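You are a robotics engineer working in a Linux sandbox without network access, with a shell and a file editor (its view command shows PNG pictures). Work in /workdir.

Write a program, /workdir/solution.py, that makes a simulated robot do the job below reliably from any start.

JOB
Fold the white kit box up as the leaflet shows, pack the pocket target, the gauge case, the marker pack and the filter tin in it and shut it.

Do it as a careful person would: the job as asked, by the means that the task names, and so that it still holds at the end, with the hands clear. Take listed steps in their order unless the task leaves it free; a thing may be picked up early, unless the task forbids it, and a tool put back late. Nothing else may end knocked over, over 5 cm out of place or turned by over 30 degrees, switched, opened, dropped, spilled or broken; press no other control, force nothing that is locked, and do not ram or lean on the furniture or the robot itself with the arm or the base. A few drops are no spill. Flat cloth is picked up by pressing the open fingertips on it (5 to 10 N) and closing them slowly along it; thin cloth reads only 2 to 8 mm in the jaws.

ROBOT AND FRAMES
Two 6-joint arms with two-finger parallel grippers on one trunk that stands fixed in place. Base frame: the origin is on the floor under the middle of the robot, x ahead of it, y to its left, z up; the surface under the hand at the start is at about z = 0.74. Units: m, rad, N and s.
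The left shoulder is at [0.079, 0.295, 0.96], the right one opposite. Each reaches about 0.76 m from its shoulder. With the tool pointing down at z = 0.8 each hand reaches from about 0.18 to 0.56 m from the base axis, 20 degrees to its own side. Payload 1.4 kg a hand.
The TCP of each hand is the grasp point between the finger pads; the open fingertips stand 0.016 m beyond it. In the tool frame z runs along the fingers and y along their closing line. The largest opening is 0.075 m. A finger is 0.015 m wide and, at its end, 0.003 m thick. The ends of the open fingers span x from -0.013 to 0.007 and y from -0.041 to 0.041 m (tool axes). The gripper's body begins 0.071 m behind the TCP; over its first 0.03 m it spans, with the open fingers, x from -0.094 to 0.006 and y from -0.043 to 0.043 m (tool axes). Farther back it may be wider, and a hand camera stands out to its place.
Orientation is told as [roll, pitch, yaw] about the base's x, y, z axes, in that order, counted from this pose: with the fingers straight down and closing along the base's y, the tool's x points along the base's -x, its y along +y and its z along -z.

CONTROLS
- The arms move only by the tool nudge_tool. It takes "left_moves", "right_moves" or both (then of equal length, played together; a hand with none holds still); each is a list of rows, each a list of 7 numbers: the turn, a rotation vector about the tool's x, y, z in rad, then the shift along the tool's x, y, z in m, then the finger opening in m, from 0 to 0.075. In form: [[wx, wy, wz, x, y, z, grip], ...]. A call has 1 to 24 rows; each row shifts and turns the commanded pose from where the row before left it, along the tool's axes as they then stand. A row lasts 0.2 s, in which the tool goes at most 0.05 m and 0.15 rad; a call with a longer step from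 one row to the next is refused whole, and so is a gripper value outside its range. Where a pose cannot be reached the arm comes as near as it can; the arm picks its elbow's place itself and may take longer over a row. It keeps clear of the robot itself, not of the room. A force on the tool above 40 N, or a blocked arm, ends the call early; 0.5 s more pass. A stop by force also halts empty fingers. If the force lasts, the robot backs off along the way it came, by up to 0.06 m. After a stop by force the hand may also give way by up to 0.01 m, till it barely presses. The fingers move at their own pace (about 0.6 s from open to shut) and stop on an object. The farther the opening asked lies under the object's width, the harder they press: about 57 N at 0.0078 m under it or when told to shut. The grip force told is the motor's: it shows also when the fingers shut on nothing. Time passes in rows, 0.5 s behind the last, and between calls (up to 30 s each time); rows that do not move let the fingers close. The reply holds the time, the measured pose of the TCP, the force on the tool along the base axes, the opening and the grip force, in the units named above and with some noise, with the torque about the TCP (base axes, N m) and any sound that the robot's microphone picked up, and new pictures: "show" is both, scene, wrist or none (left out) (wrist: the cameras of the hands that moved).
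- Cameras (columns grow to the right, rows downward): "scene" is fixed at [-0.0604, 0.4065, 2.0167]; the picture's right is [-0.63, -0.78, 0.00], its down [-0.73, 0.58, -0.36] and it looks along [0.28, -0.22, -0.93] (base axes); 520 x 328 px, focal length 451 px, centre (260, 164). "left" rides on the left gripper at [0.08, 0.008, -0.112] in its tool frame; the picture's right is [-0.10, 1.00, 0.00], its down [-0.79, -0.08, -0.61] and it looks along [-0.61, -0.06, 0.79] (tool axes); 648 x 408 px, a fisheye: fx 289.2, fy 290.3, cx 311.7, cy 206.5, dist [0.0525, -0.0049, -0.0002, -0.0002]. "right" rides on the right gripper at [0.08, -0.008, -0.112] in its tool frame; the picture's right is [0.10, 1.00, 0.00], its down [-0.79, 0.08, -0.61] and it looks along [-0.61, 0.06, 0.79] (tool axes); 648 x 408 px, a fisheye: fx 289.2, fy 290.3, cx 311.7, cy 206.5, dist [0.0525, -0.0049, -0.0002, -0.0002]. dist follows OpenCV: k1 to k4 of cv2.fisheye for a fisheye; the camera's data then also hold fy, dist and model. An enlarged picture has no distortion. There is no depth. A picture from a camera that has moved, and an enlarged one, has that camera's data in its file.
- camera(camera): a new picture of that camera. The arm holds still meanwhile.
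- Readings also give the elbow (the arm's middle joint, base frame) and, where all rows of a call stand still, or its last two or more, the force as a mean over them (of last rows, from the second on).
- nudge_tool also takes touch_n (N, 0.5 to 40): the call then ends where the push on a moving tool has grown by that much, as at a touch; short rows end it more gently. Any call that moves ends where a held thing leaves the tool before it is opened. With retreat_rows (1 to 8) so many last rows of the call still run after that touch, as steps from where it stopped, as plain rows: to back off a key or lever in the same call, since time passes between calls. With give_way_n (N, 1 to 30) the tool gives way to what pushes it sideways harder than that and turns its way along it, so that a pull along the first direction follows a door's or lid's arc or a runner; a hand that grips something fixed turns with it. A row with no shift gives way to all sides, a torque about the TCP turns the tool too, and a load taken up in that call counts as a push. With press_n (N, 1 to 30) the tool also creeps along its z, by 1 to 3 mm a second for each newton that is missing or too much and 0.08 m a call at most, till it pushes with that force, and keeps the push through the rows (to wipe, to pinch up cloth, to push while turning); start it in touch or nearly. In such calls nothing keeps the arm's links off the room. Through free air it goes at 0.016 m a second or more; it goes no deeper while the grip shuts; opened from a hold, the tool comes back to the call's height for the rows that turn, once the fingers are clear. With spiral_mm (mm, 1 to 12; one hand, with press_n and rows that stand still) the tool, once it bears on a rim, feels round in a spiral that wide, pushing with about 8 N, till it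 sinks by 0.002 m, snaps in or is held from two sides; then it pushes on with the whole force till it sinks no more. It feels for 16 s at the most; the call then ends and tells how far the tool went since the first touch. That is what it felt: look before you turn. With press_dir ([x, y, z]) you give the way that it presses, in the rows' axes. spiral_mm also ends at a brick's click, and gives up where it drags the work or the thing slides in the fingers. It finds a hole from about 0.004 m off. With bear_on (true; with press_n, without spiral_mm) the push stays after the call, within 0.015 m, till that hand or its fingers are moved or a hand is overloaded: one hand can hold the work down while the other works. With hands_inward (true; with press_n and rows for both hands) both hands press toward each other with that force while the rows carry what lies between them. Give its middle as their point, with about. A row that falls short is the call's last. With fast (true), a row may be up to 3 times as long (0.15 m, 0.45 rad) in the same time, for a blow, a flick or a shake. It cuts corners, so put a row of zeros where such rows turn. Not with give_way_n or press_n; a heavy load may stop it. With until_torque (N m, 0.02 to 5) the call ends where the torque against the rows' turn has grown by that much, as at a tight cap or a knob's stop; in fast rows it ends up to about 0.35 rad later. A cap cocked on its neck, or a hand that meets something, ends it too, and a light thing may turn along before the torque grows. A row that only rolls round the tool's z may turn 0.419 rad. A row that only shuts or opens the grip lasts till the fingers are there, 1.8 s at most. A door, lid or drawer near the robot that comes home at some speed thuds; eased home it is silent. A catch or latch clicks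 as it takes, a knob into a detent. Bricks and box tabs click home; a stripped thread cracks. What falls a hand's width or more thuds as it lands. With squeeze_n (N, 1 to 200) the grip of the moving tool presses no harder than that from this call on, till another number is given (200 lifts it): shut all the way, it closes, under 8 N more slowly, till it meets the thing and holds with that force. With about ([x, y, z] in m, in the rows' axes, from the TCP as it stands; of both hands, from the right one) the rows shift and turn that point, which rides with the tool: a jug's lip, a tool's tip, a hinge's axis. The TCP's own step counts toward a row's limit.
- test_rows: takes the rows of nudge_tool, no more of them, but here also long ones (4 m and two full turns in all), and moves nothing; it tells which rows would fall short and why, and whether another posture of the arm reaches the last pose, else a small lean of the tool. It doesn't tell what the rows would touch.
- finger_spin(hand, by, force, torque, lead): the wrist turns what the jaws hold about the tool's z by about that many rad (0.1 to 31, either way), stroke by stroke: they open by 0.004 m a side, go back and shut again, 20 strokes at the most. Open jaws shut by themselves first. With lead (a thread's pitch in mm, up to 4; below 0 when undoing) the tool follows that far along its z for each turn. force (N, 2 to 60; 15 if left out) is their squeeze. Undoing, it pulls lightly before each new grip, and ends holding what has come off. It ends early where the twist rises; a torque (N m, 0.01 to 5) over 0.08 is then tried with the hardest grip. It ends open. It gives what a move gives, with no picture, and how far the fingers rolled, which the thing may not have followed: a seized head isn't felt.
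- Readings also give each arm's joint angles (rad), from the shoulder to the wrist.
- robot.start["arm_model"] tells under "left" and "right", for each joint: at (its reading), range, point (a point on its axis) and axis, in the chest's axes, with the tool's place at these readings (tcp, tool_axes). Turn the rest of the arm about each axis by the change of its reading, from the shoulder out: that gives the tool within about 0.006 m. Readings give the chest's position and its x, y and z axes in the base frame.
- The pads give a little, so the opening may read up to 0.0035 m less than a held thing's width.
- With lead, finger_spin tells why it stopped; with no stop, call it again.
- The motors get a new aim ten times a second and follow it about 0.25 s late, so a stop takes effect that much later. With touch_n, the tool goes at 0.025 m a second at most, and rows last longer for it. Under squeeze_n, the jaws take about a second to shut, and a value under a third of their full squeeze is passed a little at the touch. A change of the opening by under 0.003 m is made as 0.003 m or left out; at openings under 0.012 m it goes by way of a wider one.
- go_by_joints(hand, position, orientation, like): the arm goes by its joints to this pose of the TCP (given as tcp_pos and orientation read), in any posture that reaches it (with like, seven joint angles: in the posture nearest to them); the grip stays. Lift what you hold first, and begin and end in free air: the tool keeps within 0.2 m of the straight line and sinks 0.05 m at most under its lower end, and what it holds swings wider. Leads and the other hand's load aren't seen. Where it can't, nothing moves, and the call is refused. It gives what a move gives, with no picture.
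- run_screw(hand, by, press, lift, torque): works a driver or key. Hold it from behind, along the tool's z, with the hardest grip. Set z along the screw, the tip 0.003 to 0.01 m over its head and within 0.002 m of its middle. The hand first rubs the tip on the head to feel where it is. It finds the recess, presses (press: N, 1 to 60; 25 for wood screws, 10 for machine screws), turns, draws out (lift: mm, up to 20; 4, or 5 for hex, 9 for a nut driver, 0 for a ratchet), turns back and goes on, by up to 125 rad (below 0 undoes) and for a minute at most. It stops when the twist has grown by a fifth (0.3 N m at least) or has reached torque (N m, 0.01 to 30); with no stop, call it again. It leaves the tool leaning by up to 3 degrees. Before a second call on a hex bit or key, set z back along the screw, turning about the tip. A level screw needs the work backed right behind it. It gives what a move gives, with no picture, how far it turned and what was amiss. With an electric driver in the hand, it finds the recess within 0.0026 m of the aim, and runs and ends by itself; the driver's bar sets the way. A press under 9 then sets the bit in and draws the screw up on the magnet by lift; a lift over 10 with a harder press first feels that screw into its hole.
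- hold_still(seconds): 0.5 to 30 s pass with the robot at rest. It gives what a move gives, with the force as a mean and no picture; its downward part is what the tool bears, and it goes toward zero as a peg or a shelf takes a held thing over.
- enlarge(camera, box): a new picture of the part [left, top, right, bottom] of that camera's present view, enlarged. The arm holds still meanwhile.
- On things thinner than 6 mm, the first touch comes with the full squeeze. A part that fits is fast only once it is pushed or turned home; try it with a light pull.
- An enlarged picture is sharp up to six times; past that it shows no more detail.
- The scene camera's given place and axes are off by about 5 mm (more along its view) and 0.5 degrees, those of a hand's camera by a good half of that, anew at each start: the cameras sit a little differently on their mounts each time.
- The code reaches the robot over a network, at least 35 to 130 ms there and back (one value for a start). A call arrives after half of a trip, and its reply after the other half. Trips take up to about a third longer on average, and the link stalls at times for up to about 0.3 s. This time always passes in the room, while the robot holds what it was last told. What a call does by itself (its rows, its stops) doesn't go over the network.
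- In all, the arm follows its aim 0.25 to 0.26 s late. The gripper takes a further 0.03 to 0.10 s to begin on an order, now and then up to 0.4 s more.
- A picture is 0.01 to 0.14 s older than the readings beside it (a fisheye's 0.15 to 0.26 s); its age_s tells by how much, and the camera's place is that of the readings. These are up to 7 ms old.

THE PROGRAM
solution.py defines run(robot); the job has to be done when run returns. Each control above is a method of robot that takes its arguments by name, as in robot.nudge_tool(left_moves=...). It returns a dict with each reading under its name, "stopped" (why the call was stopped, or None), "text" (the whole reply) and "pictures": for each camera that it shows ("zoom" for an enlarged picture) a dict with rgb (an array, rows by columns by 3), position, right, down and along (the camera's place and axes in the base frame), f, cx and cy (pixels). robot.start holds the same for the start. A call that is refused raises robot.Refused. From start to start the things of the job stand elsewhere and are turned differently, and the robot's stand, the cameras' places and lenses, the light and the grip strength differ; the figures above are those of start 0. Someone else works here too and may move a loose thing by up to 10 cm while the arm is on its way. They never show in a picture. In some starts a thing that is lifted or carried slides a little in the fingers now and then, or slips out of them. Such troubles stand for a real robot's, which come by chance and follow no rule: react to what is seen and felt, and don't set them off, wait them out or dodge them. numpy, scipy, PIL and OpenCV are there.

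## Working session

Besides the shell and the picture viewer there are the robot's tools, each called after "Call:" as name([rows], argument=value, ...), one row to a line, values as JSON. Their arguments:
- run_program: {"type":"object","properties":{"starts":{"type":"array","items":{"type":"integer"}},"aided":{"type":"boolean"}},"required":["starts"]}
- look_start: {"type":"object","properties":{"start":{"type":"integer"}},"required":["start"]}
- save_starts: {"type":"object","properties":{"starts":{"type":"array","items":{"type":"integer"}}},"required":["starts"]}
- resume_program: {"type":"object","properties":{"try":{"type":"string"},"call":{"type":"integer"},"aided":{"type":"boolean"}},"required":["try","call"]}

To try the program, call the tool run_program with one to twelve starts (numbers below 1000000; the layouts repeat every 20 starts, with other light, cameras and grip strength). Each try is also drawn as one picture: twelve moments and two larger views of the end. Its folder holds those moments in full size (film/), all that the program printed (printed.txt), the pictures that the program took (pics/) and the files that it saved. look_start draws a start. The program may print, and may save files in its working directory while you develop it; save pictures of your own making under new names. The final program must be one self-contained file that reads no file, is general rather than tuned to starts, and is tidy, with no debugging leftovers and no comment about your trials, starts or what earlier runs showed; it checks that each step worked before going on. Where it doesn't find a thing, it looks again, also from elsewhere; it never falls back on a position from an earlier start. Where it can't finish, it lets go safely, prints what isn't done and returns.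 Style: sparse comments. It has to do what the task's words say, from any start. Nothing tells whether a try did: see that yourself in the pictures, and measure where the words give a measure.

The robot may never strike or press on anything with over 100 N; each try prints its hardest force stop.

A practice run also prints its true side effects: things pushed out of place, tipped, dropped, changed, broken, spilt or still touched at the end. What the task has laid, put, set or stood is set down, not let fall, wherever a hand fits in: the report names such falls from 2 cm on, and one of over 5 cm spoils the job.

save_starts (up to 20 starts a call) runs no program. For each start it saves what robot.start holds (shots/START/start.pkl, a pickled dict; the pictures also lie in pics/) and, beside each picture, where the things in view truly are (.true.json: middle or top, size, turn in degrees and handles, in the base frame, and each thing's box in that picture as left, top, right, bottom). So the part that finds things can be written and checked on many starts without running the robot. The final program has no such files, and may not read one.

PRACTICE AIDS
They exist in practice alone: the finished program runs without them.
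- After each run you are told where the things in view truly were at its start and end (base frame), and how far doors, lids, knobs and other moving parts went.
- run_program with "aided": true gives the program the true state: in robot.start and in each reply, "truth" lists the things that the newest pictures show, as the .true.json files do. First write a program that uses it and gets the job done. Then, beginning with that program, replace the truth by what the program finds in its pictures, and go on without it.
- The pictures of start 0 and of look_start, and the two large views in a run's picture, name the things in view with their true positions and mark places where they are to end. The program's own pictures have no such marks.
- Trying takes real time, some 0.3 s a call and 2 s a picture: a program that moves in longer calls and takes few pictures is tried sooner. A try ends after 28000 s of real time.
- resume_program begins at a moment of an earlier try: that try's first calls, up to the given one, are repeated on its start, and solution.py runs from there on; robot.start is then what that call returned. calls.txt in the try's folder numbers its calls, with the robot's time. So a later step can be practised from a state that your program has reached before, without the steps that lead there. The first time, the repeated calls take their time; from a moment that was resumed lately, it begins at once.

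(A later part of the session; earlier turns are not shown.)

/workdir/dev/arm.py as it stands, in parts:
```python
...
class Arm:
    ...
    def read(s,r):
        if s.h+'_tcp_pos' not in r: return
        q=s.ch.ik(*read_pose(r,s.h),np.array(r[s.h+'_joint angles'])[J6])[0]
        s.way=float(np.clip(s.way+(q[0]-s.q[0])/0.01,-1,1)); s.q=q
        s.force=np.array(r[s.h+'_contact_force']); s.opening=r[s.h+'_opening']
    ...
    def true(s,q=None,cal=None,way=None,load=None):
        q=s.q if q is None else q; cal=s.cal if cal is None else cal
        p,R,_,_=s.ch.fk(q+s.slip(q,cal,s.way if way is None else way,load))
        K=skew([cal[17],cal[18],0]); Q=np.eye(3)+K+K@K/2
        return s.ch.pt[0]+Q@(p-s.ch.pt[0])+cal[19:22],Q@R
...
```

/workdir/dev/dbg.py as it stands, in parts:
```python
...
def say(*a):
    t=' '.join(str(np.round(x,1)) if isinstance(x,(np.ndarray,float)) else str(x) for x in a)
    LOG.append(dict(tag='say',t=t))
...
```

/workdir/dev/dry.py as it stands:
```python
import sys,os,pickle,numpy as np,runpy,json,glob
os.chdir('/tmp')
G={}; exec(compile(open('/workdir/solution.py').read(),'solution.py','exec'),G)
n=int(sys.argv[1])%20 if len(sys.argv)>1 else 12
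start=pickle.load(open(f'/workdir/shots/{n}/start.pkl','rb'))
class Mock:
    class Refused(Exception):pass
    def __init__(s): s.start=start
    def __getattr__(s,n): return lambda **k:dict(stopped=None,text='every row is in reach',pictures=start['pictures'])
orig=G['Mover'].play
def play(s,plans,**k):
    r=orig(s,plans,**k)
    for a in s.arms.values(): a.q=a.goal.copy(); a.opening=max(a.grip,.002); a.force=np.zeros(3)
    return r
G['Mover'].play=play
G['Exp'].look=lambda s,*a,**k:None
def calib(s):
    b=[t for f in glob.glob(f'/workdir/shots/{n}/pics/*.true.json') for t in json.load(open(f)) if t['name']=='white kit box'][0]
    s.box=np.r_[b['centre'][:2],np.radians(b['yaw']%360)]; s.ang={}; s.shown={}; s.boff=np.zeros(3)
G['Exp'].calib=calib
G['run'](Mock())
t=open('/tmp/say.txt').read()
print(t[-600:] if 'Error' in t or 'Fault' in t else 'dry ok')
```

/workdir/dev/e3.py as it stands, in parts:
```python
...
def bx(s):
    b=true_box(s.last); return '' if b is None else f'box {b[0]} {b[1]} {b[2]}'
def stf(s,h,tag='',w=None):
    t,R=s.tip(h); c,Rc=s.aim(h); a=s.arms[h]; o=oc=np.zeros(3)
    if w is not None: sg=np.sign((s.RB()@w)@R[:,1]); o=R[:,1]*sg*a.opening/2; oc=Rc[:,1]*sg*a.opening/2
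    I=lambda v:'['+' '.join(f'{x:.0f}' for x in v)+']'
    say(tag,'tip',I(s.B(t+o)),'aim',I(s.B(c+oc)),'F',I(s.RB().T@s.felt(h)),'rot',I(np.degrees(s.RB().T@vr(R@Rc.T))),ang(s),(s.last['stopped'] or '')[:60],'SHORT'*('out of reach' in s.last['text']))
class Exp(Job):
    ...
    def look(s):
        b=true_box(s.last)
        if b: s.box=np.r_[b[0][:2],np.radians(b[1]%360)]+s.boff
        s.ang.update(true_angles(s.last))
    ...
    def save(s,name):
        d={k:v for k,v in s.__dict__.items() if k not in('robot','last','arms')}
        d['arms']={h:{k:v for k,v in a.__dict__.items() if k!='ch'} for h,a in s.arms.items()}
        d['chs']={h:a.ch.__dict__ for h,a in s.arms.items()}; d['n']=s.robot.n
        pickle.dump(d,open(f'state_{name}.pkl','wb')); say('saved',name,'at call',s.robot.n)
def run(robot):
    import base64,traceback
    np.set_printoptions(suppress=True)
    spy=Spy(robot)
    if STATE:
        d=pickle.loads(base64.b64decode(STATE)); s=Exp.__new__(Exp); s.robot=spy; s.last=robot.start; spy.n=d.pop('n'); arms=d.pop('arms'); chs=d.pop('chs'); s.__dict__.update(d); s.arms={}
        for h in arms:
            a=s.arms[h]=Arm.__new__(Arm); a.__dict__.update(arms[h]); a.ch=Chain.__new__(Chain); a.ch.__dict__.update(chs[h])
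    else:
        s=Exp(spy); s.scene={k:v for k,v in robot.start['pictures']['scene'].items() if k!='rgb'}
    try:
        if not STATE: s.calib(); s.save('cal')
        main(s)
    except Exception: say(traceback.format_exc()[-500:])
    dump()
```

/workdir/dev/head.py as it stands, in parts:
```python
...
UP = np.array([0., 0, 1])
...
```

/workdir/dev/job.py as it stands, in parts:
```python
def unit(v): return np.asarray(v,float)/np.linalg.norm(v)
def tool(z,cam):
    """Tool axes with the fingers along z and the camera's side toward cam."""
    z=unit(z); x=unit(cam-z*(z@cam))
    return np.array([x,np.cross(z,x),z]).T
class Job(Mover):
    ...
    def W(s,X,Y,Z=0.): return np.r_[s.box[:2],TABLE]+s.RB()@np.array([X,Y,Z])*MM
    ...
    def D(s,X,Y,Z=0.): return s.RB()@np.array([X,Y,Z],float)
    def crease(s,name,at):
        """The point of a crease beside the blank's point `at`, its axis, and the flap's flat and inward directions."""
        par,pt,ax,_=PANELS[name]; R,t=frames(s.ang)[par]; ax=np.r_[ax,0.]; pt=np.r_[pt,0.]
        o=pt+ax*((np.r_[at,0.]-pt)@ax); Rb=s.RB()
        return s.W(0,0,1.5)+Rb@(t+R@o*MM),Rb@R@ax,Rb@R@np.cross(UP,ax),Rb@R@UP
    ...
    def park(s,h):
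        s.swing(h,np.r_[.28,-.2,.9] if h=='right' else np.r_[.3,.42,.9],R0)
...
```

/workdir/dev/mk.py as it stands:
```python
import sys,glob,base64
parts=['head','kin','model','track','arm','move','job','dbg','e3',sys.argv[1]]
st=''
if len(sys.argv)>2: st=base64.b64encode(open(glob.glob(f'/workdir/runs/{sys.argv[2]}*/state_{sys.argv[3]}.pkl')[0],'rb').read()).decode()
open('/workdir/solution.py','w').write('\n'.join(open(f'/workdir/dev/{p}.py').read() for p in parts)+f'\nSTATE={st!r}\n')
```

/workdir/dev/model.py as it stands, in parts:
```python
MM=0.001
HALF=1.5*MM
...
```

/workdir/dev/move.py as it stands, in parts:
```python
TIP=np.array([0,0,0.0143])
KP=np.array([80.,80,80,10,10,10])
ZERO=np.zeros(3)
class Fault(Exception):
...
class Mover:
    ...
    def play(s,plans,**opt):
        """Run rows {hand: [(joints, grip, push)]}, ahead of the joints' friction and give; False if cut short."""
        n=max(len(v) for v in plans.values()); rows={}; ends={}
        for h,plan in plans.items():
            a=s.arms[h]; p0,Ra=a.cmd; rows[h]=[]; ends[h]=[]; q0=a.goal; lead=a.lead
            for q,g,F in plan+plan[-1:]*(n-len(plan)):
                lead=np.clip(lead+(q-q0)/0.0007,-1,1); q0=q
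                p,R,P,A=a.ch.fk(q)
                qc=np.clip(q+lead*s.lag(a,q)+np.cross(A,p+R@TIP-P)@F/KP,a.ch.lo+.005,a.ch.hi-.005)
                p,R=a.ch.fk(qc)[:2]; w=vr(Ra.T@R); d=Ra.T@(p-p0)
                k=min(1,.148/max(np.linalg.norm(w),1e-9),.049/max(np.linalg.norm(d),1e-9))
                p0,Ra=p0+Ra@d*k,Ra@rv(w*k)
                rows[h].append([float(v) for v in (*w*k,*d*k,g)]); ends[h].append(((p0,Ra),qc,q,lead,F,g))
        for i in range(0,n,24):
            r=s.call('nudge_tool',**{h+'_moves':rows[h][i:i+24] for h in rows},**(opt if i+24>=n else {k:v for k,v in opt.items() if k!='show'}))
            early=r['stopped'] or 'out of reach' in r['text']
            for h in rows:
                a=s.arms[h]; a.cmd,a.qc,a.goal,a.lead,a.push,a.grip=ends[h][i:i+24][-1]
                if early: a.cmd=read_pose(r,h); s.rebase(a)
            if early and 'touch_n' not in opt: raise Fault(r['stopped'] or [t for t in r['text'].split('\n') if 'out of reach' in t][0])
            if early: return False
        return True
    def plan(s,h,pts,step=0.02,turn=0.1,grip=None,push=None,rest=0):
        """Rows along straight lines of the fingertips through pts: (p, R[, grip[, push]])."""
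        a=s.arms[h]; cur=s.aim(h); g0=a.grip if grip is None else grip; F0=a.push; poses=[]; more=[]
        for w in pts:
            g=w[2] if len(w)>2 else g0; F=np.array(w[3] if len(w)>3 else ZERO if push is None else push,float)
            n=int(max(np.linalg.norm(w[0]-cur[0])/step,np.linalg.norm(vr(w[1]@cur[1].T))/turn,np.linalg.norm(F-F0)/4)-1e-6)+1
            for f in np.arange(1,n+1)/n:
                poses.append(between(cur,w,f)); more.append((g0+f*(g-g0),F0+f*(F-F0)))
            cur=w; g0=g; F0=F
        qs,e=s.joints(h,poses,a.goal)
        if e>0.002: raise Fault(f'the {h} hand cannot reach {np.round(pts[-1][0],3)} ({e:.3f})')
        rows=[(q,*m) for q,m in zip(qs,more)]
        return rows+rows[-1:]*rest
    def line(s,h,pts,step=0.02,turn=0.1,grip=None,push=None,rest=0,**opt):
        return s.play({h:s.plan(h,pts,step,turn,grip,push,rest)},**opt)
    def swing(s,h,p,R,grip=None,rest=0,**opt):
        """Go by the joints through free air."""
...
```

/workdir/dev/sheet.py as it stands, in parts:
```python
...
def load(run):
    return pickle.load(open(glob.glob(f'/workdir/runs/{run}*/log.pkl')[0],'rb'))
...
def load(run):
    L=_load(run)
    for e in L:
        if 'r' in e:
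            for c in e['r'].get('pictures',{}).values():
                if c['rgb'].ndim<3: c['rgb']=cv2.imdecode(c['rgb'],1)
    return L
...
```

View /workdir/start0/pics/000_scene.png

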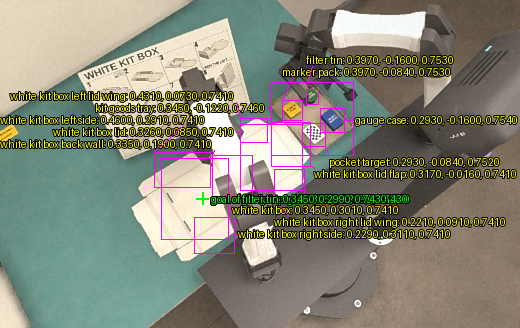

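```bash
cd /workdir && ls pics runs runs/021_start12 shots/12 shots/12/pics && cat dev/lib.py dev/show.py dev/sheet.py dev/txt.py && python3 -c "
import json
for t in json.load(open('/workdir/shots/12/pics/000_scene.true.json')): print(t)"
```

```text
pics:
a.png
all0.png
all1.png
leaf.png

runs:
002_start1
003_start6
004_start1
005_start1
006_start15
007_start12
008_start12
009_start12
010_start12
011_start12
012_start12
013_start12
014_start12
015_start12
016_start12
017_start12
018_start12
019_start12
020_start12
021_start12

runs/021_start12:
calls.txt
film
film.png
log.pkl
printed.txt
say.txt
solution.py

shots/12:
pics
start.pkl

shots/12/pics:
000_left.json
000_left.png
000_left.true.json
000_right.json
000_right.png
000_right.true.json
000_scene.json
000_scene.png
000_scene.true.json
from sheet import *
for f in ('head','kin','model','track','arm'): exec(open(f'/workdir/dev/{f}.py').read())
np.set_printoptions(suppress=True,linewidth=200,precision=2)
import sys,glob
from sheet import *
run=sys.argv[1] if len(sys.argv)>1 and sys.argv[1]!='-' else sorted(glob.glob('/workdir/runs/*'))[-1].split('/')[-1]
P=pics(load(run))
if len(sys.argv)>2 and sys.argv[2]!='-': P=[p for p in P if eval(sys.argv[2],dict(n=p[0],h=p[1]))]
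sc=float(sys.argv[3]) if len(sys.argv)>3 else 0.75
cols=int(sys.argv[4]) if len(sys.argv)>4 else 4
sheet([cv2.resize(c['rgb'],(int(520*sc),int(328*sc)),interpolation=cv2.INTER_AREA) for n,h,c in P],'/workdir/pics/a.png',cols,1,[f'{n}{h[0]}' for n,h,c in P])
import sys,glob,pickle,numpy as np,cv2
def sheet(ims,out,cols=3,scale=1.0,labels=None):
    ims=[cv2.resize(i,None,fx=scale,fy=scale,interpolation=cv2.INTER_AREA) if scale!=1 else i.copy() for i in ims]
    H=max(i.shape[0] for i in ims);W=max(i.shape[1] for i in ims)
    S=np.zeros((H*((len(ims)+cols-1)//cols),W*cols,3),np.uint8)
    for k,i in enumerate(ims):
        i=np.ascontiguousarray(i)
        cv2.putText(i,str(labels[k] if labels else k),(4,16),0,0.55,(255,0,0),2)
        S[k//cols*H:k//cols*H+i.shape[0],k%cols*W:k%cols*W+i.shape[1]]=i
    cv2.imwrite(out,S[:,:,::-1])
def load(run):
    return pickle.load(open(glob.glob(f'/workdir/runs/{run}*/log.pkl')[0],'rb'))
_load=load
def load(run):
    L=_load(run)
    for e in L:
        if 'r' in e:
            for c in e['r'].get('pictures',{}).values():
                if c['rgb'].ndim<3: c['rgb']=cv2.imdecode(c['rgb'],1)
    return L
def pics(L):
    return [(e.get('n',0),h,c) for e in L if 'r' in e for h,c in e['r'].get('pictures',{}).items()]
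from lib import *
import sys
L=load(sys.argv[1] if sys.argv[1]!='-' else sorted(glob.glob('/workdir/runs/*'))[-1].split('/')[-1])
keys=('time_s','left_','right_','chest','left joints','right joints','truth','pic')
for e in L:
    if 'r' in e and e.get('n') and (len(sys.argv)<3 or eval(sys.argv[2],dict(n=e['n']))):
        t=[l for l in e['r']['text'].split('\n') if not l.startswith(keys)]
        if t: print(e['n'],' | '.join(t)[:400])
time_s
things
```

View /workdir/pics/leaf.png

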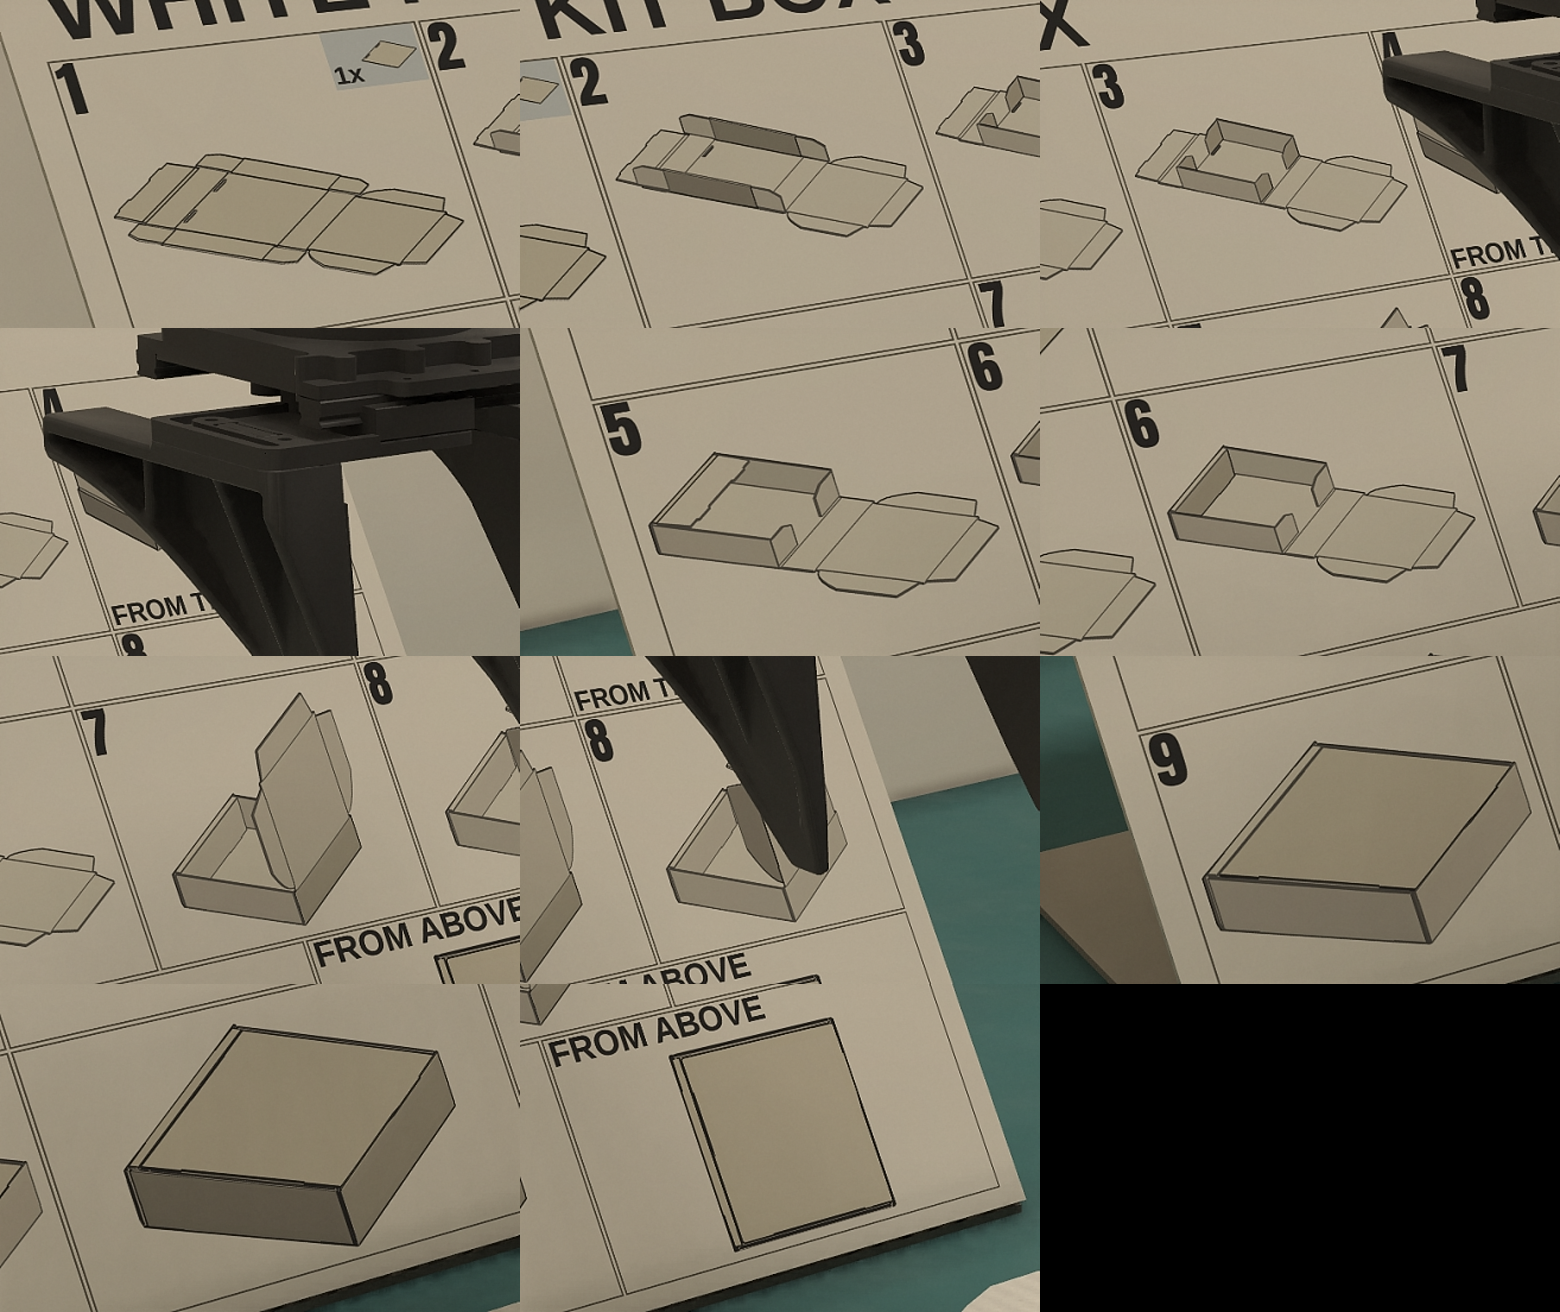

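```bash
cd /workdir && python3 -c "
import json
for t in json.load(open('/workdir/shots/12/pics/000_scene.true.json'))['things']: print(t)"; cat runs/021_start12/printed.txt | tail -30
```

```text
{'name': 'white kit box', 'centre': [0.35, 0.171, 0.741], 'size': [0.183, 0.173, 0.003], 'yaw': 173.0, 'tilt': 0, 'foot_top_z': [0.74, 0.743], 'box': [239, 145, 299, 166]}
{'name': 'pocket target', 'centre': [0.293, -0.234, 0.752], 'size': [0.044, 0.058, 0.016], 'yaw': -90.0, 'tilt': 0, 'foot_top_z': [0.744, 0.76], 'box': [260, 210, 287, 226]}
{'name': 'white kit box inside', 'top': [0.35, 0.169, 0.743], 'size': [0.156, 0.136], 'yaw': 173.0}
{'name': 'gauge case', 'centre': [0.293, -0.31, 0.754], 'size': [0.042, 0.062, 0.02], 'yaw': -90.0, 'tilt': 0, 'foot_top_z': [0.744, 0.764], 'box': [264, 225, 295, 244]}
{'name': 'marker pack', 'centre': [0.397, -0.234, 0.753], 'size': [0.044, 0.044, 0.018], 'yaw': -90.0, 'tilt': 0, 'foot_top_z': [0.744, 0.762], 'box': [304, 206, 327, 223]}
{'name': 'filter tin', 'centre': [0.397, -0.31, 0.753], 'size': [0.045, 0.045, 0.019], 'yaw': -90.0, 'tilt': 0, 'foot_top_z': [0.744, 0.763], 'box': [314, 223, 335, 240]}
{'name': 'white kit box right back ear', 'centre': [0.222, 0.075, 0.741], 'handles': [[0.224, 0.054, 0.741]], 'moves': 'turns', 'axis': [-0.99, 0.12, 0.0], 'pivot': [0.225, 0.102, 0.741], 'now': 0.0, 'shut_open': [90.0, 0.0], 'box': [224, 166, 238, 174]}
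{'name': 'white kit box back wall', 'centre': [0.337, 0.061, 0.741], 'moves': 'turns', 'axis': [-0.99, 0.12, 0.0], 'pivot': [0.34, 0.085, 0.741], 'now': -0.0, 'shut_open': [90.0, 0.0], 'box': [239, 166, 301, 174]}
{'name': 'white kit box right lid wing', 'centre': [0.219, -0.035, 0.741], 'handles': [[0.205, -0.044, 0.741]], 'moves': 'turns', 'axis': [0.12, 0.99, 0.0], 'pivot': [0.238, -0.034, 0.741], 'now': 0.0, 'shut_open': [90.0, 0.0], 'box': [226, 174, 241, 199]}
{'name': 'white kit box lid', 'centre': [0.325, -0.044, 0.741], 'moves': 'turns', 'axis': [-0.99, 0.12, 0.0], 'pivot': [0.334, 0.037, 0.741], 'now': 0.0, 'shut_open': [90.0, 0.0], 'box': [240, 173, 307, 200]}
{'name': 'kit goods tray', 'centre': [0.345, -0.272, 0.746], 'size': [0.16, 0.22, 0.012], 'yaw': -90.0, 'tilt': 0, 'foot_top_z': [0.74, 0.752], 'box': [248, 205, 354, 251]}
{'name': 'white kit box lid flap', 'centre': [0.313, -0.144, 0.741], 'handles': [[0.311, -0.157, 0.741]], 'moves': 'turns', 'axis': [-0.99, 0.12, 0.0], 'pivot': [0.315, -0.125, 0.741], 'now': 0.0, 'shut_open': [90.0, 0.0], 'box': [243, 199, 305, 208]}
{'name': 'white kit box right side', 'centre': [0.235, 0.184, 0.741], 'moves': 'turns', 'axis': [0.12, 0.99, 0.0], 'pivot': [0.259, 0.181, 0.741], 'now': 0.0, 'shut_open': [90.0, 0.0], 'box': [224, 146, 240, 166]}
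{'name': 'white kit box left back ear', 'centre': [0.452, 0.048, 0.741], 'handles': [[0.44, 0.028, 0.741]], 'moves': 'turns', 'axis': [-0.99, 0.12, 0.0], 'pivot': [0.456, 0.074, 0.741], 'now': 0.0, 'shut_open': [90.0, 0.0], 'box': [300, 165, 316, 174]}
{'name': 'white kit box left lid wing', 'centre': [0.429, -0.06, 0.741], 'handles': [[0.441, -0.072, 0.741]], 'moves': 'turns', 'axis': [-0.12, -0.99, 0.0], 'pivot': [0.411, -0.054, 0.741], 'now': 0.0, 'shut_open': [90.0, 0.0], 'box': [300, 174, 321, 198]}
{'name': 'white kit box left side', 'centre': [0.465, 0.157, 0.741], 'moves': 'turns', 'axis': [-0.12, -0.99, 0.0], 'pivot': [0.441, 0.16, 0.741], 'now': 0.0, 'shut_open': [90.0, 0.0], 'box': [293, 145, 315, 166]}
```

```bash
cd /workdir/dev && cat x3.py x4.py x7.py xl.py; for r in 009 010 011 017 021; do echo == $r; cut -c1-150 ../runs/${r}*/say.txt | head -42; done
```

```text
def pin(s,u,cam,A,op,phi):
    """pose with the inner finger's tip at A (box mm), the other finger op mm along u, raised by phi"""
    u=np.array([*u,0.]); cam=np.array([*cam,0.]); f=np.radians(phi)
    w=u*np.cos(f)+UP*np.sin(f); z=u*np.sin(f)-UP*np.cos(f)
    R=s.RB()@np.array([cam,np.cross(z,cam),z]).T
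    return s.W(*(np.array(A)+w*op/2)),R,op*MM
def main(s):
    s.swing('right',np.r_[.25,-.4,.98],R0,grip=0)
    u=(-1,0);cam=(0,-1);Y=-10
    P=lambda X,Z,op,phi:pin(s,u,cam,(X,Y,Z),op,phi)
    s.swing('left',*P(-70,40,75,-2)[:2],grip=.075)
    s.line('left',[P(-70,10,75,-2)],rest=1); s.settle('left',*P(-70,10,75,-2)[:2]); s.st('left')
    s.line('left',[P(-70,-14,75,-2)],step=.01,rest=1,show='wrist'); s.st('left','down')
    s.line('left',[P(-70,-14,63,-2)],step=.0015,rest=2,show='wrist'); s.st('left','in')
    for X,op,phi in ((-72,60,6),(-74,57,14),(-76,51,22),(-78,42,28),(-82,30,25),(-87,15,12),(-90,0,0)):
        s.line('left',[P(X,-14,op,phi)],step=.003,turn=.05,rest=2,show='wrist'); s.st('left',phi)
        s.peek(phi,size=.13,at=(-90,0,30))
    s.save('a')
def pin(s,u,cam,A,op,phi):
    """pose with the inner finger's tip at A (box mm), the other finger op mm along u, raised by phi"""
    u=np.array([*u,0.]); cam=np.array([*cam,0.]); f=np.radians(phi)
    w=u*np.cos(f)+UP*np.sin(f); z=u*np.sin(f)-UP*np.cos(f)
    R=s.RB()@np.array([cam,np.cross(z,cam),z]).T
    return s.W(*(np.array(A)+w*op/2)),R,op*MM
def main(s):
    s.swing('right',np.r_[.15,-.58,.98],R0,grip=0)
    u=(-1,0);cam=(0,-1);Y=-10
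    P=lambda X,Z,op,phi,g=None:pin(s,u,cam,(X,Y,Z),op,phi)[:2]+(op*MM if g is None else g*MM,)
    for sq,dz in ((14,-48),):
        s.swing('left',*P(-70,40,74,-2)[:2],grip=.075)
        s.line('left',[P(-70,12,74,-3)],rest=1,squeeze_n=200)
        s.line('left',[P(-70,dz,74,-3)],step=.01,rest=1,show='wrist'); s.st('left','down')
        s.line('left',[P(-70,dz,69,-3,0)],step=.01,rest=4,squeeze_n=sq,grip=0); s.st('left','in'); say(s.last['left_grasp_force'])
        for op,phi in ((69,2),(68,6),(67,10),(65,14),(63,18),(59,22),(53,26),(45,28)):
            s.line('left',[P(-70,dz,op,phi,0)],step=.003,turn=.03,rest=1); s.st('left',phi); say(s.last['left_grasp_force'])
            s.peek(phi,size=.08,at=(-110,Y,20))
        s.line('left',[P(-70,dz,45,28,74)]); s.line('left',[P(-70,70,74,0)])
        s.peek('off',size=.08,at=(-110,Y,20))
    s.save('a')
import time
def trial(s,h,qs):
    a=s.arms[h]; p0,Ra=a.cmd; rows=[]
    for q in qs:
        p,R=a.ch.fk(q)[:2]; rows.append([float(v) for v in (*vr(Ra.T@R),*(Ra.T@(p-p0)),a.grip)]); p0,Ra=p,R
    t=time.time(); r=s.robot.test_rows(**{h+'_moves':rows}); return r,time.time()-t
def main(s):
    for a in s.arms.values(): s.rebase(a); a.goal=a.ch.ik(*a.cmd,a.q)[0]
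    s.swing('left',np.r_[.42,.36,.88],R0,grip=.04)
    p=s.W(20,50,3); a=s.arms['right']
    s.swing('right',p+UP*.08,holdR(s,'right',p,30,0),grip=0)
    for tilt in (20,30,40):
      for spin in (-90,-60,0,60,90):
        R=holdR(s,'right',p,tilt,spin); q,e=s.reach('right',p,R)
        pp,RR,P,A=a.ch.fk(q); qc=q+np.cross(A,pp+RR@TIP-P)@(-UP*20)/KP
        r,t=trial(s,'right',[s.reach('right',p+UP*.08,R)[0],q,qc]); say(tilt,spin,e,t,r['text'][:250],list(r) if spin==0 and tilt==20 else '')
    q=s.reach('right',p+UP*.1,holdR(s,'right',p,30,80))[0]; pp,RR=a.ch.fk(q)[:2]
    t0=s.last['time_s']
    r=s.call('go_by_joints',hand='right',position=[float(v) for v in pp],orientation=[float(v) for v in Rot.from_matrix(RR@R0).as_euler('xyz')],like=[float(v) for v in np.insert(q,2,0)])
    say(r['time_s']-t0,(a.q-q)*1e3,r['text'][:150])
    r=s.call('nudge_tool',right_moves=[[0,0,0,0,0,0,0]]*2); say((a.q-q)*1e3)
def holdR(s,h,p,tilt,spin):
    d=p-s.arms[h].ch.pt[0]
    return rz(np.degrees(np.arctan2(d[1],d[0])))@ry(-tilt)@rz(spin)@R0
def scoopR(s,u,cam,beta):
    """tool leaning outward (along u) by beta, fingers closing in the plane of u; returns R and the unit vector from the middle to the outer finger"""
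    u=np.array([*u,0.]); cam=np.array([*cam,0.]); f=np.radians(beta)
    w=u*np.cos(f)-UP*np.sin(f); z=-u*np.sin(f)-UP*np.cos(f)
    return s.RB()@np.array([cam,np.cross(z,cam),z]).T,w
def ang(s): return ' '.join(f'{k}={v:.1f}' for k,v in true_angles(s.last).items() if abs(v)>.4)
def bx(s):
    b=true_box(s.last); return '' if b is None else f'box {np.round(s.B(np.array(b[0])))} {b[1]} {b[2]}'
def stf(s,h,tag='',w=None):
    t,R=s.tip(h); c,Rc=s.aim(h); a=s.arms[h]; o=np.zeros(3)
    if w is not None: o=R[:,1]*np.sign((s.RB()@w)@R[:,1])*a.opening/2
    say(tag,'tip',s.B(t+o),'aim',np.round(s.B(c+o)),'F',np.round(s.RB().T@a.force),ang(s),(s.last['stopped'] or '')[:60])
def stf(s,h,tag='',w=None):
    t,R=s.tip(h); c,Rc=s.aim(h); a=s.arms[h]; o=oc=np.zeros(3)
    if w is not None: sg=np.sign((s.RB()@w)@R[:,1]); o=R[:,1]*sg*a.opening/2; oc=Rc[:,1]*sg*a.opening/2
    say(tag,'tip',s.B(t+o),'aim',np.round(s.B(c+oc)),'F',np.round(s.RB().T@a.force),'felt',s.RB().T@s.felt(h),ang(s),(s.last['stopped'] or '')[:60],'SHORT'*('out of reach' in s.last['text']))
def rebox(s):
    b=true_box(s.last)
    if b: s.box=np.r_[b[0][:2],np.radians(b[1])]+s.boff
== 009
 left tip [-107.6   -9.4    7.5] aim [-104.1   -6.1    2.3] F [0.2 0.3 0.8] rot [-0.5  0.7  0.5] open 75.0 
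down left tip [-108.9  -10.5    1.1] aim [-107.5  -10.   -15.3] F [ 3.3 -1.1  6.2] rot [-0.2  0.3 -0. ] open 75.0 
in left tip [-107.6   -9.6    1.5] aim [-101.5  -10.   -15.1] F [-1.2  0.7  8. ] rot [-0.   0.6 -0. ] open 63.4 
6 left tip [-107.7  -10.1    5.8] aim [-101.8  -10.   -10.9] F [-0.5  1.4  8.9] rot [ 0.1  0.5 -0. ] open 60.4 
peek 27 6 {'sideL': 1.1} ([0.349, 0.171, 0.741], 173.0, 0)
14 left tip [-105.5  -10.7    9.3] aim [-101.7  -10.    -7.1] F [ 1.6  0.3 10.8] rot [-0.4  0.3  0.1] open 57.4 
peek 29 14 {'sideL': 1.1} ([0.349, 0.171, 0.741], 173.0, 0)
22 left tip [-102.2  -11.    12. ] aim [-99.6 -10.   -4.4] F [ 2.6  1.3 13.4] rot [-1.   0.1  0.1] open 51.4 
peek 31 22 {'sideL': 1.1} ([0.349, 0.171, 0.741], 173.0, 0)
28 left tip [-98.3 -11.1  12.2] aim [-96.5 -10.   -4.1] F [ 4.2  1.8 13.4] rot [-1.2  0.3  0.1] open 42.1 
peek 33 28 {'sideL': 1.1} ([0.35, 0.171, 0.741], 173.0, 0)
25 left tip [-97.5 -10.8   8.9] aim [-95.6 -10.   -7.7] F [ 7.4  0.2 10.5] rot [-1.4  1.7 -0.2] open 30.3 
peek 35 25 {'sideL': 1.1} ([0.35, 0.171, 0.741], 173.0, 0)
12 left tip [-95.   -9.2   4. ] aim [-94.3 -10.  -12.4] F [ 4.6 -1.   8.1] rot [-1.6  1.3 -0.1] open 15.6 
peek 37 12 {'sideL': 1.1} ([0.35, 0.171, 0.741], 173.0, 0)
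0 left tip [-89.7  -9.3   1.9] aim [-90. -10. -14.] F [2.9 0.1 6.3] rot [-1.   0.9  0.2] open 0.0 
peek 39 0 {'sideL': 1.1} ([0.351, 0.171, 0.741], 173.0, 0)
saved a at call 39
== 010
Traceback (most recent call last):
  File "solution.py", line 427, in run
    main(s)
    ~~~~^^^
  File "solution.py", line 438, in main
    s.swing('right',np.r_[.2,-.5,1.05],R0,grip=0)
    ~~~~~~~^^^^^^^^^^^^^^^^^^^^^^^^^^^^^^^^^^^^^^
  File "solution.py", line 331, in swing
    if e>0.002: raise Fault(f'the {h} hand cannot reach {np.round(p,3)} ({e:.3f})')
                ^^^^^^^^^^^^^^^^^^^^^^^^^^^^^^^^^^^^^^^^^^^^^^^^^^^^^^^^^^^^^^^^^^^
<run_path>.Fault: the right hand cannot reach [ 0.2  -0.5   1.05] (0.026)

== 011
down left tip [-114.9  -12.4    0.3] aim [-112.   -10.   -23.7] F [ 3.1 -1.3  8.8] rot [-0.2  0.6  0.5] open 64.0 
in left tip [-112.1  -12.3    0.3] aim [-109.5  -10.   -23.5] F [-1.2  0.8 10.2] rot [-0.5  0.2  0.5] open 56.9 
7.2
0 left tip [-111.9  -12.4    1.7] aim [-109.5  -10.   -22. ] F [-2.1  0.6 11.6] rot [-0.4 -0.3  0.4] open 56.9 
6.7
peek 24 0 {'sideL': 3.1} ([0.35, 0.171, 0.741], 173.0, 0)
3 left tip [-111.7  -12.3    3.3] aim [-109.5  -10.   -20.5] F [-0.4  0.5 11.9] rot [-0.5 -0.2  0.5] open 56.5 
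5.7
peek 26 3 {'sideL': 6.8} ([0.35, 0.171, 0.741], 173.0, 0)
6 left tip [-111.5  -12.4    4.7] aim [-108.8  -10.   -19. ] F [-0.2  1.6 13.2] rot [-0.8 -0.2  0.5] open 56.5 
5.4
peek 28 6 {'sideL': 10.3} ([0.35, 0.171, 0.741], 173.0, 0)
10 left tip [-102.5  -13.8    4.3] aim [-108.1  -10.   -17.1] F [ 3.1  0.4 12.4] rot [-1.2 -1.5  0.5] open 32.7 
1.1
peek 30 10 {} ([0.352, 0.171, 0.741], 173.0, 0)
15 left tip [-91.2 -14.6   2.4] aim [-106.6  -10.   -14.9] F [ 4.  -1.1  8.9] rot [-2.  -3.3  0.4] open 0.0 
1.4
peek 32 15 {} ([0.354, 0.171, 0.741], 173.0, 0)
22 left tip [-91.3 -14.3   1.8] aim [-103.2  -10.   -12.6] F [ 7.8  1.7 17.3] rot [-2.4 -2.9  0.5] open 0.0 
0.8
peek 34 22 {} ([0.354, 0.171, 0.741], 173.0, 0)
peek 37 off {} ([0.355, 0.171, 0.741], 173.0, 0)
down left tip [-114.4   -8.     0.2] aim [-111.9  -10.   -27.7] F [ 2.5 -0.1 10. ] rot [-0.4  0.6 -0.1] open 64.3 
in left tip [-114.2   -7.8    0.4] aim [-109.4  -10.   -27.5] F [-1.9  1.5 11.4] rot [-0.4  0.6 -0.1] open 60.3 
5.6
0 left tip [-114.1   -8.1    1.9] aim [-109.5  -10.   -26. ] F [-1.3  1.2 12.2] rot [-0.1  0.3  0. ] open 60.1 
5.1
peek 43 0 {'sideL': 3.7} ([0.354, 0.171, 0.741], 173.0, 0)
3 left tip [-114.5   -9.2    3.5] aim [-109.5  -10.   -24.5] F [-0.   1.1 14.2] rot [-0.2  0.6  0.1] open 57.4 
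7.2
peek 45 3 {'sideL': 7.2} ([0.354, 0.171, 0.741], 173.0, 0)
6 left tip [-114.6  -10.5    4.9] aim [-108.8  -10.   -23. ] F [-0.3  2.1 14.6] rot [-0.6  0.3  0.3] open 57.4 
5.9
peek 47 6 {'sideL': 10.3} ([0.354, 0.171, 0.741], 173.0, 0)
10 left tip [-109.3  -10.3    6. ] aim [-108.1  -10.   -21.1] F [ 1.9  0.8 15.4] rot [-0.9 -0.3  0.4] open 45.1 
0.7
peek 49 10 {} ([0.355, 0.171, 0.741], 173.0, 0)
15 left tip [-100.3  -11.     4.2] aim [-106.6  -10.   -18.9] F [ 6.4  1.4 16.8] rot [-1.5 -1.6  0.4] open 20.1 
1.4
peek 51 15 {} ([0.357, 0.171, 0.741], 173.0, 0)
22 left tip [-93.1 -11.6   1.6] aim [-103.2  -10.   -16.6] F [ 9.3  2.6 19.2] rot [-1.7 -2.4  0.3] open 0.0 
38.9
== 017
 tip [11.2 47.8  1.2] aim [10. 40.  3.] F [ 3.  2. 22.] felt [ -3.8  -1.5 -20.5]   
over tip [-145.9   -1.3   28.5] aim [-147.   -0.   30.] F [ 2. -1.  1.] felt [-0.1  0.   0.3]   
down tip [-144.7   -1.2   -0.5] aim [-146.   -0.    0.] F [-5.  1.  8.] felt [-0.1 -0.3 -4.5]   
in tip [-135.3   -0.8    0.3] aim [-140.    0.   -0.] F [-14.  -1.   1.] felt [11.3 -0.1 -2.6]   
box [-0. -5.  1.] 173.0 0
0 tip [-135.5   -0.9    0.7] aim [-139.    0.   -0.] F [-12.  -1.  -1.] felt [11.3 -0.1  0.1]   
3 tip [-135.6   -1.1    2.7] aim [-140.   -0.    2.] F [-12.  -1.  -2.] felt [11.3 -0.1  0.5] sideL=2.3  
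6 tip [-135.7   -1.     4.1] aim [-139.   -0.    5.] F [-13.   0.  -2.] felt [11.5 -0.1  0.8] sideL=3.6  
9 tip [-135.    -1.1    6.3] aim [-139.   -0.    7.] F [-13.  -1.  -3.] felt [11.4 -0.   1. ] sideL=6.7  
12 tip [-135.    -0.9    7.1] aim [-139.   -0.   10.] F [-14.  -1.  -1.] felt [11.3  0.1  1.7] sideL=7.4  
15 tip [-134.9   -1.1    7.9] aim [-138.   -0.   12.] F [-13.  -0.  -3.] felt [11.3  0.2  1.7] sideL=8.0  
20 tip [-134.4   -1.1   10.2] aim [-137.    0.   16.] F [-14.  -1.  -2.] felt [11.5  0.2  0.8] sideL=11.2  
25 tip [-133.9   -1.    12.5] aim [-135.    0.   20.] F [-17.   2.  -3.] felt [11.8  0.4  1.4] sideL=13.8  
30 tip [-133.3   -1.1   13.4] aim [-133.    0.   24.] F [-14.  -1.  -3.] felt [12.1  0.6  2.3] sideL=15.2  
40 tip [-132.    -1.3   16.8] aim [-128.    0.   30.] F [-15.  -1.  -2.] felt [12.7  0.7  1.6] sideL=19.5  
50 tip [-130.8   -1.1   19.6] aim [-123.   -0.   36.] F [-13.  -1.   0.] felt [12.3  0.9  0.4] sideL=23.4  
60 tip [-129.5   -0.9   22.7] aim [-116.   -0.   41.] F [-14.  -2.  -1.] felt [11.7  1.2  0.1] sideL=27.4  
box [ 1. -5.  1.] 173.0 0
off tip [-138.8   -4.6   39.1] aim [-140.   -0.   50.] F [-2.  0. -1.] felt [-0.1  0.8  1.9] sideL=8.0  
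box [ 1. -5.  1.] 173.0 0
saved a at call 37
== 021
['time_s: 61.2', "right joints allow a turn about the tool's z of: [2.618, -1.571]"] [ 0.2 64.9  5.6] [-6.  -6.3 16.8] [-0.8 -0.1 -0.8]
['time_s: 63.4', "right joints allow a turn about the tool's z of: [2.618, -1.571]"] [-0.3 64.9  4.9] [ -7.6 -10.2  20.3] [-0.9 -0.5 -0.9]
box [0.35, 0.171, 0.741] 173.0 0
3 [   1.7 -110.8    2.5] [-0.1 -2.6 -9.6] [-2.2  2.  10.1]
4 [   1.8 -111.     2.4] [-0.1 -3.5 -8.7] [-0.5  2.3  8.8]
5 [   1.9 -111.3    2.4] [-0.1 -4.4 -8.5] [-0.2  3.6  8.7]
6 [   1.7 -111.6    2.3] [-0.1 -5.4 -8.3] [0.1 3.7 9.7]
7 [   1.8 -111.9    2.3] [-0.1 -6.3 -8.6] [-1.3  4.8  8.2]
8 [   1.9 -112.1    2.4] [-0.1 -7.3 -8.5] [-0.6  5.9  8.9]
9 [   1.9 -112.4    2.3] [-0.1 -8.2 -8.1] [0.6 6.1 8.4]
10 [   1.9 -113.1    2.2] [-0.1 -9.  -8.1] [0.2 7.2 7.7]
11 [   2.  -114.6    2.4] [-0.1 -9.8 -8.3] [-1.   8.3  9.6]
12 [  -0.5 -141.4    2.9] [-0.  -5.2 -5.6] [1.7 3.4 2.9]
box [0.351, 0.172, 0.741] 173.0 0 [ -7.6 -10.7  20.7]
3 [   2.4 -233.7   -1.1] [  0.1  -2.7 -12.1] [ 0.1  2.8 16.5]
4 [   2.5 -234.1   -0.9] [ -0.   -3.6 -11.8] [-0.7  5.  14.7]
5 [   2.6 -234.2   -0.8] [ -0.   -4.6 -11.4] [-2.9  4.4 14.2]
6 [   2.8 -234.5   -0.7] [ -0.1  -5.5 -11.2] [-0.9  6.4 14.5]
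7 [   2.7 -234.9   -0.9] [ -0.1  -6.5 -11.2] [ 0.9  8.7 13.6]
8 [   2.7 -235.1   -1. ] [ -0.1  -7.4 -11.1] [ 1.5  9.5 14.6]
9 [   2.5 -235.3   -0.9] [ -0.1  -8.4 -11.3] [-0.2  9.3 14.3]
10 [   2.6 -235.6   -0.8] [ -0.1  -9.4 -11.3] [ 0.  10.1 13.7]
11 [   2.9 -235.9   -1. ] [ -0.2 -10.3 -10.8] [ 0.5 12.4 13.8]
12 [   2.7 -236.2   -0.8] [ -0.2 -11.3 -11.1] [-1.1 11.3 13.7]
box [0.353, 0.174, 0.741] 173.0 0 [-6.9 -9.8 21.4]
in tip [-137 -59 -0] aim [-139 -60 -0] F [6 0 -0] rot [1 -0 0]   
32 21 tip [-108 -67 11] aim [-137 -59 7] F [2 1 1] rot [-2 -6 1]   
slipped
box [0.351, 0.178, 0.741] 175.0 0 [-7.7 -9.1 20.6]
in tip [-138 -57 -0] aim [-140 -60 -0] F [8 -0 -3] rot [0 -0 -0]   
10 43 tip [-132 -64 8] aim [-138 -57 7] F [8 1 3] rot [-2 -1 1] sideL=8.3  
139 38 tip [-62 -68 25] aim [-135 -57 16] F [-0 0 1] rot [-3 -16 2] sideL=0.1  
back tip [-146 -57 1] aim [-147 -60 4] F [-0 -0 -1] rot [0 -0 -0]   
113 43 tip [-67 -55 3] aim [-51 -57 -3] F [5 -0 -3] rot [0 4 0]   
off tip [-88 -57 9] aim [-89 -57 10] F [0 -0 -1] rot [-0 -0 -0]   
box [0.345, 0.188, 0.741] -180.0 0 [-8.4 -9.1 20.3]
in tip [-136 -56 0] aim [-140 -60 -0] F [10 -1 -3] rot [1 -1 0]   
145 26 tip [-68 -67 15] aim [-136 -56 8] F [2 -0 -1] rot [-3 -14 2]   
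slipped
box [0.34, 0.192, 0.741] -177.0 0 [-7.3 -8.5 21.2]
[-2.7 64.9  4.9] [-8.2 -8.1 20.3]
```

```bash
cd /workdir/dev && python3 - <<'E'
s=open('move.py').read()
s=s.replace("ZERO=np.zeros(3)","ZERO=np.zeros(6)\ndef wrench(F): return np.r_[F,ZERO][:6]")
s=s.replace("np.cross(A,p+R@TIP-P)@F/KP","(np.cross(A,p+R@TIP-P)@F[:3]+A@F[3:])/KP")
s=s.replace("F=np.array(w[3] if len(w)>3 else ZERO if push is None else push,float)","F=wrench(w[3] if len(w)>3 else ZERO if push is None else push)")
s=s.replace("np.linalg.norm(F-F0)/4)","np.linalg.norm((F-F0)[:3])/5)")
open('move.py','w').write(s)
s=open('e3.py').read()
s=s.replace("a.ch.__dict__.update(chs[h])","a.ch.__dict__.update(chs[h]); a.push=wrench(a.push)")
open('e3.py','w').write(s)
E
cat > y3.py <<'E'
def lever(s,h,name,at,cam,a,P,sq,degs):
    o,ax,out,up=s.crease(name,at); L=(s.W(*at,1.5)-o)@out; A=o-out*a+up*HALF
    def pose(th,op=None,g=0.,press=P,M=0.,dz=0.):
        t=np.radians(th); E=o+L*(out*np.cos(t)+up*np.sin(t))-up*HALF*0
        if th==0: E=E-up*HALF
        w=unit(E-A); d=np.linalg.norm(E-A) if op is None else op; R=tool(np.cross(w,ax)*np.sign(-np.cross(w,ax)[2]),cam)
        c=A+w*d/2+UP*dz; F=-UP*press
        return c,R,g,np.r_[F,np.cross(A-c,F)*(th>0)+ax*M]
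    op=min(.075,L+a+.008)
    p,R=pose(0,op,dz=.04)[:2]
    s.swing(h,p,R,grip=op)
    s.line(h,[pose(0,op,op,0,dz=.004),pose(0,op,op,3),pose(0,op,op,P)],squeeze_n=sq); stf(s,h,'down')
    s.line(h,[pose(0)],grip=0,rest=5); stf(s,h,'shut'); say(s.arms[h].opening/MM,s.last[h+'_grasp_force'])
    for th in degs:
        s.line(h,[pose(th,M=.3*min(1,th/19))],turn=.06); stf(s,h,th); say('   ',s.arms[h].opening/MM,s.last[h+'_grasp_force'],bx(s))
        if s.arms[h].opening<.04: break
    s.line(h,[pose(max(1,th-19),press=P*.6)],turn=.06); stf(s,h,'back')
    q=pose(max(1,th-19),op,g=.075,press=3); s.line(h,[q],grip=.075,rest=2)
    s.line(h,[(q[0]+UP*.06,q[1])]); stf(s,h,'off'); s.look()
def main(s):
    s.park('right')
    lever(s,'left','sideL',(-139,-10),s.D(0,-1),.019,25,22,(6,12,18,25,33,42,52,62))
    lever(s,'left','sideR',(139,-10),s.D(0,-1),.019,25,30,(6,12,18,25,33,42))
    s.save('a')
E
python3 mk.py y3 && python3 dry.py 12 && python3 mk.py y3 019 cal
```

```text
Traceback (most recent call last):
  File "solution.py", line 531, in run
    if not STATE: s.calib(); s.save('cal')
                  ~~~~~~~^^
  File "/workdir/dev/dry.py", line 18, in calib
    b=[t for f in glob.glob(f'/workdir/shots/{n}/pics/*.true.json') for t in json.load(open(f)) if t['name']=='white kit box'][0]
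                                                                                                   ~^^^^^^^^
TypeError: string indices must be integers, not 'str'
```

Call:
resume_program(try="019_start12", call=17, aided=true)

```text
start 12: the program ran to its end; ended at 79 s after 14 calls; force stops 1, the hardest at 40 N; side effects: none; picture: runs/022_start12/film.png
truly, at the start (base frame, m): white kit box middle [0.35, 0.171, 0.741], turned 173.0 degrees; pocket target middle [0.293, -0.234, 0.752], turned -90.0 degrees; white kit box inside top [0.35, 0.169, 0.743], turned 173.0 degrees; gauge case middle [0.293, -0.31, 0.754], turned -90.0 degrees; marker pack middle [0.397, -0.234, 0.753], turned -90.0 degrees; filter tin middle [0.397, -0.31, 0.753], turned -90.0 degrees; white kit box right back ear middle [0.222, 0.075, 0.741], turned to 0.0 degrees (shut 90.0, open 0.0); white kit box back wall middle [0.337, 0.061, 0.741], turned to -0.0 degrees (shut 90.0, open 0.0); white kit box right lid wing middle [0.219, -0.035, 0.741], turned to 0.0 degrees (shut 90.0, open 0.0); white kit box lid middle [0.325, -0.044, 0.741], turned to 0.0 degrees (shut 90.0, open 0.0); kit goods tray middle [0.345, -0.272, 0.746], turned -90.0 degrees; white kit box lid flap middle [0.313, -0.144, 0.741], turned to 0.0 degrees (shut 90.0, open 0.0); white kit box right side middle [0.235, 0.184, 0.741], turned to 0.0 degrees (shut 90.0, open 0.0); white kit box left back ear middle [0.452, 0.048, 0.741], turned to 0.0 degrees (shut 90.0, open 0.0); white kit box left lid wing middle [0.429, -0.06, 0.741], turned to 0.0 degrees (shut 90.0, open 0.0); white kit box left side middle [0.465, 0.157, 0.741], turned to 0.0 degrees (shut 90.0, open 0.0)
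truly, at the end (base frame, m): white kit box middle [0.369, 0.168, 0.741], turned 173.0 degrees; pocket target middle [0.293, -0.234, 0.752], turned -90.0 degrees; white kit box inside top [0.369, 0.166, 0.743], turned 173.0 degrees; gauge case middle [0.293, -0.31, 0.754], turned -90.0 degrees; marker pack middle [0.397, -0.234, 0.753], turned -90.0 degrees; filter tin middle [0.397, -0.31, 0.753], turned -90.0 degrees; white kit box right side middle [0.255, 0.181, 0.742], turned to 0.1 degrees (shut 90.0, open 0.0); white kit box right front ear middle [0.268, 0.293, 0.742], turned to 0.2 degrees (shut 90.0, open 0.0); white kit box right back ear middle [0.242, 0.072, 0.742], turned to 0.1 degrees (shut 90.0, open 0.0); white kit box front wall middle [0.382, 0.278, 0.742], turned to 0.1 degrees (shut 90.0, open 0.0); white kit box back wall middle [0.357, 0.058, 0.742], turned to 0.0 degrees (shut 90.0, open 0.0); white kit box wall top middle [0.385, 0.305, 0.742], turned to -0.0 degrees (shut 90.0, open 0.0); white kit box lid flap middle [0.333, -0.147, 0.741], turned to 0.0 degrees (shut 90.0, open 0.0); white kit box inner wall middle [0.388, 0.332, 0.742], turned to -0.0 degrees (shut 90.0, open 0.0); kit goods tray middle [0.345, -0.272, 0.746], turned -90.0 degrees; white kit box left side middle [0.484, 0.155, 0.743], turned to 3.7 degrees (shut 90.0, open 0.0)
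truly, parts that move: white kit box right back ear turns from 90 (shut) to 0 (open) degrees: 0 at the start, 0 to 0.1 on the way, 0.1 at the end; white kit box back wall turns from 90 (shut) to 0 (open) degrees: -0 at the start, -0 to 0.1 on the way, 0 at the end; white kit box right lid wing turns from 90 (shut) to 0 (open) degrees: 0 at the start, 0 to 0 on the way, 0 at the end; white kit box lid turns from 90 (shut) to 0 (open) degrees: 0 at the start, 0 to 0 on the way, 0 at the end; white kit box lid flap turns from 90 (shut) to 0 (open) degrees: 0 at the start, 0 to 0 on the way, 0 at the end; white kit box right side turns from 90 (shut) to 0 (open) degrees: 0 at the start, 0 to 0.1 on the way, 0.1 at the end; white kit box left back ear turns from 90 (shut) to 0 (open) degrees: 0 at the start, 0 to 0 on the way, 0 at the end; white kit box left lid wing turns from 90 (shut) to 0 (open) degrees: 0 at the start, 0 to 0 on the way, 0 at the end
```

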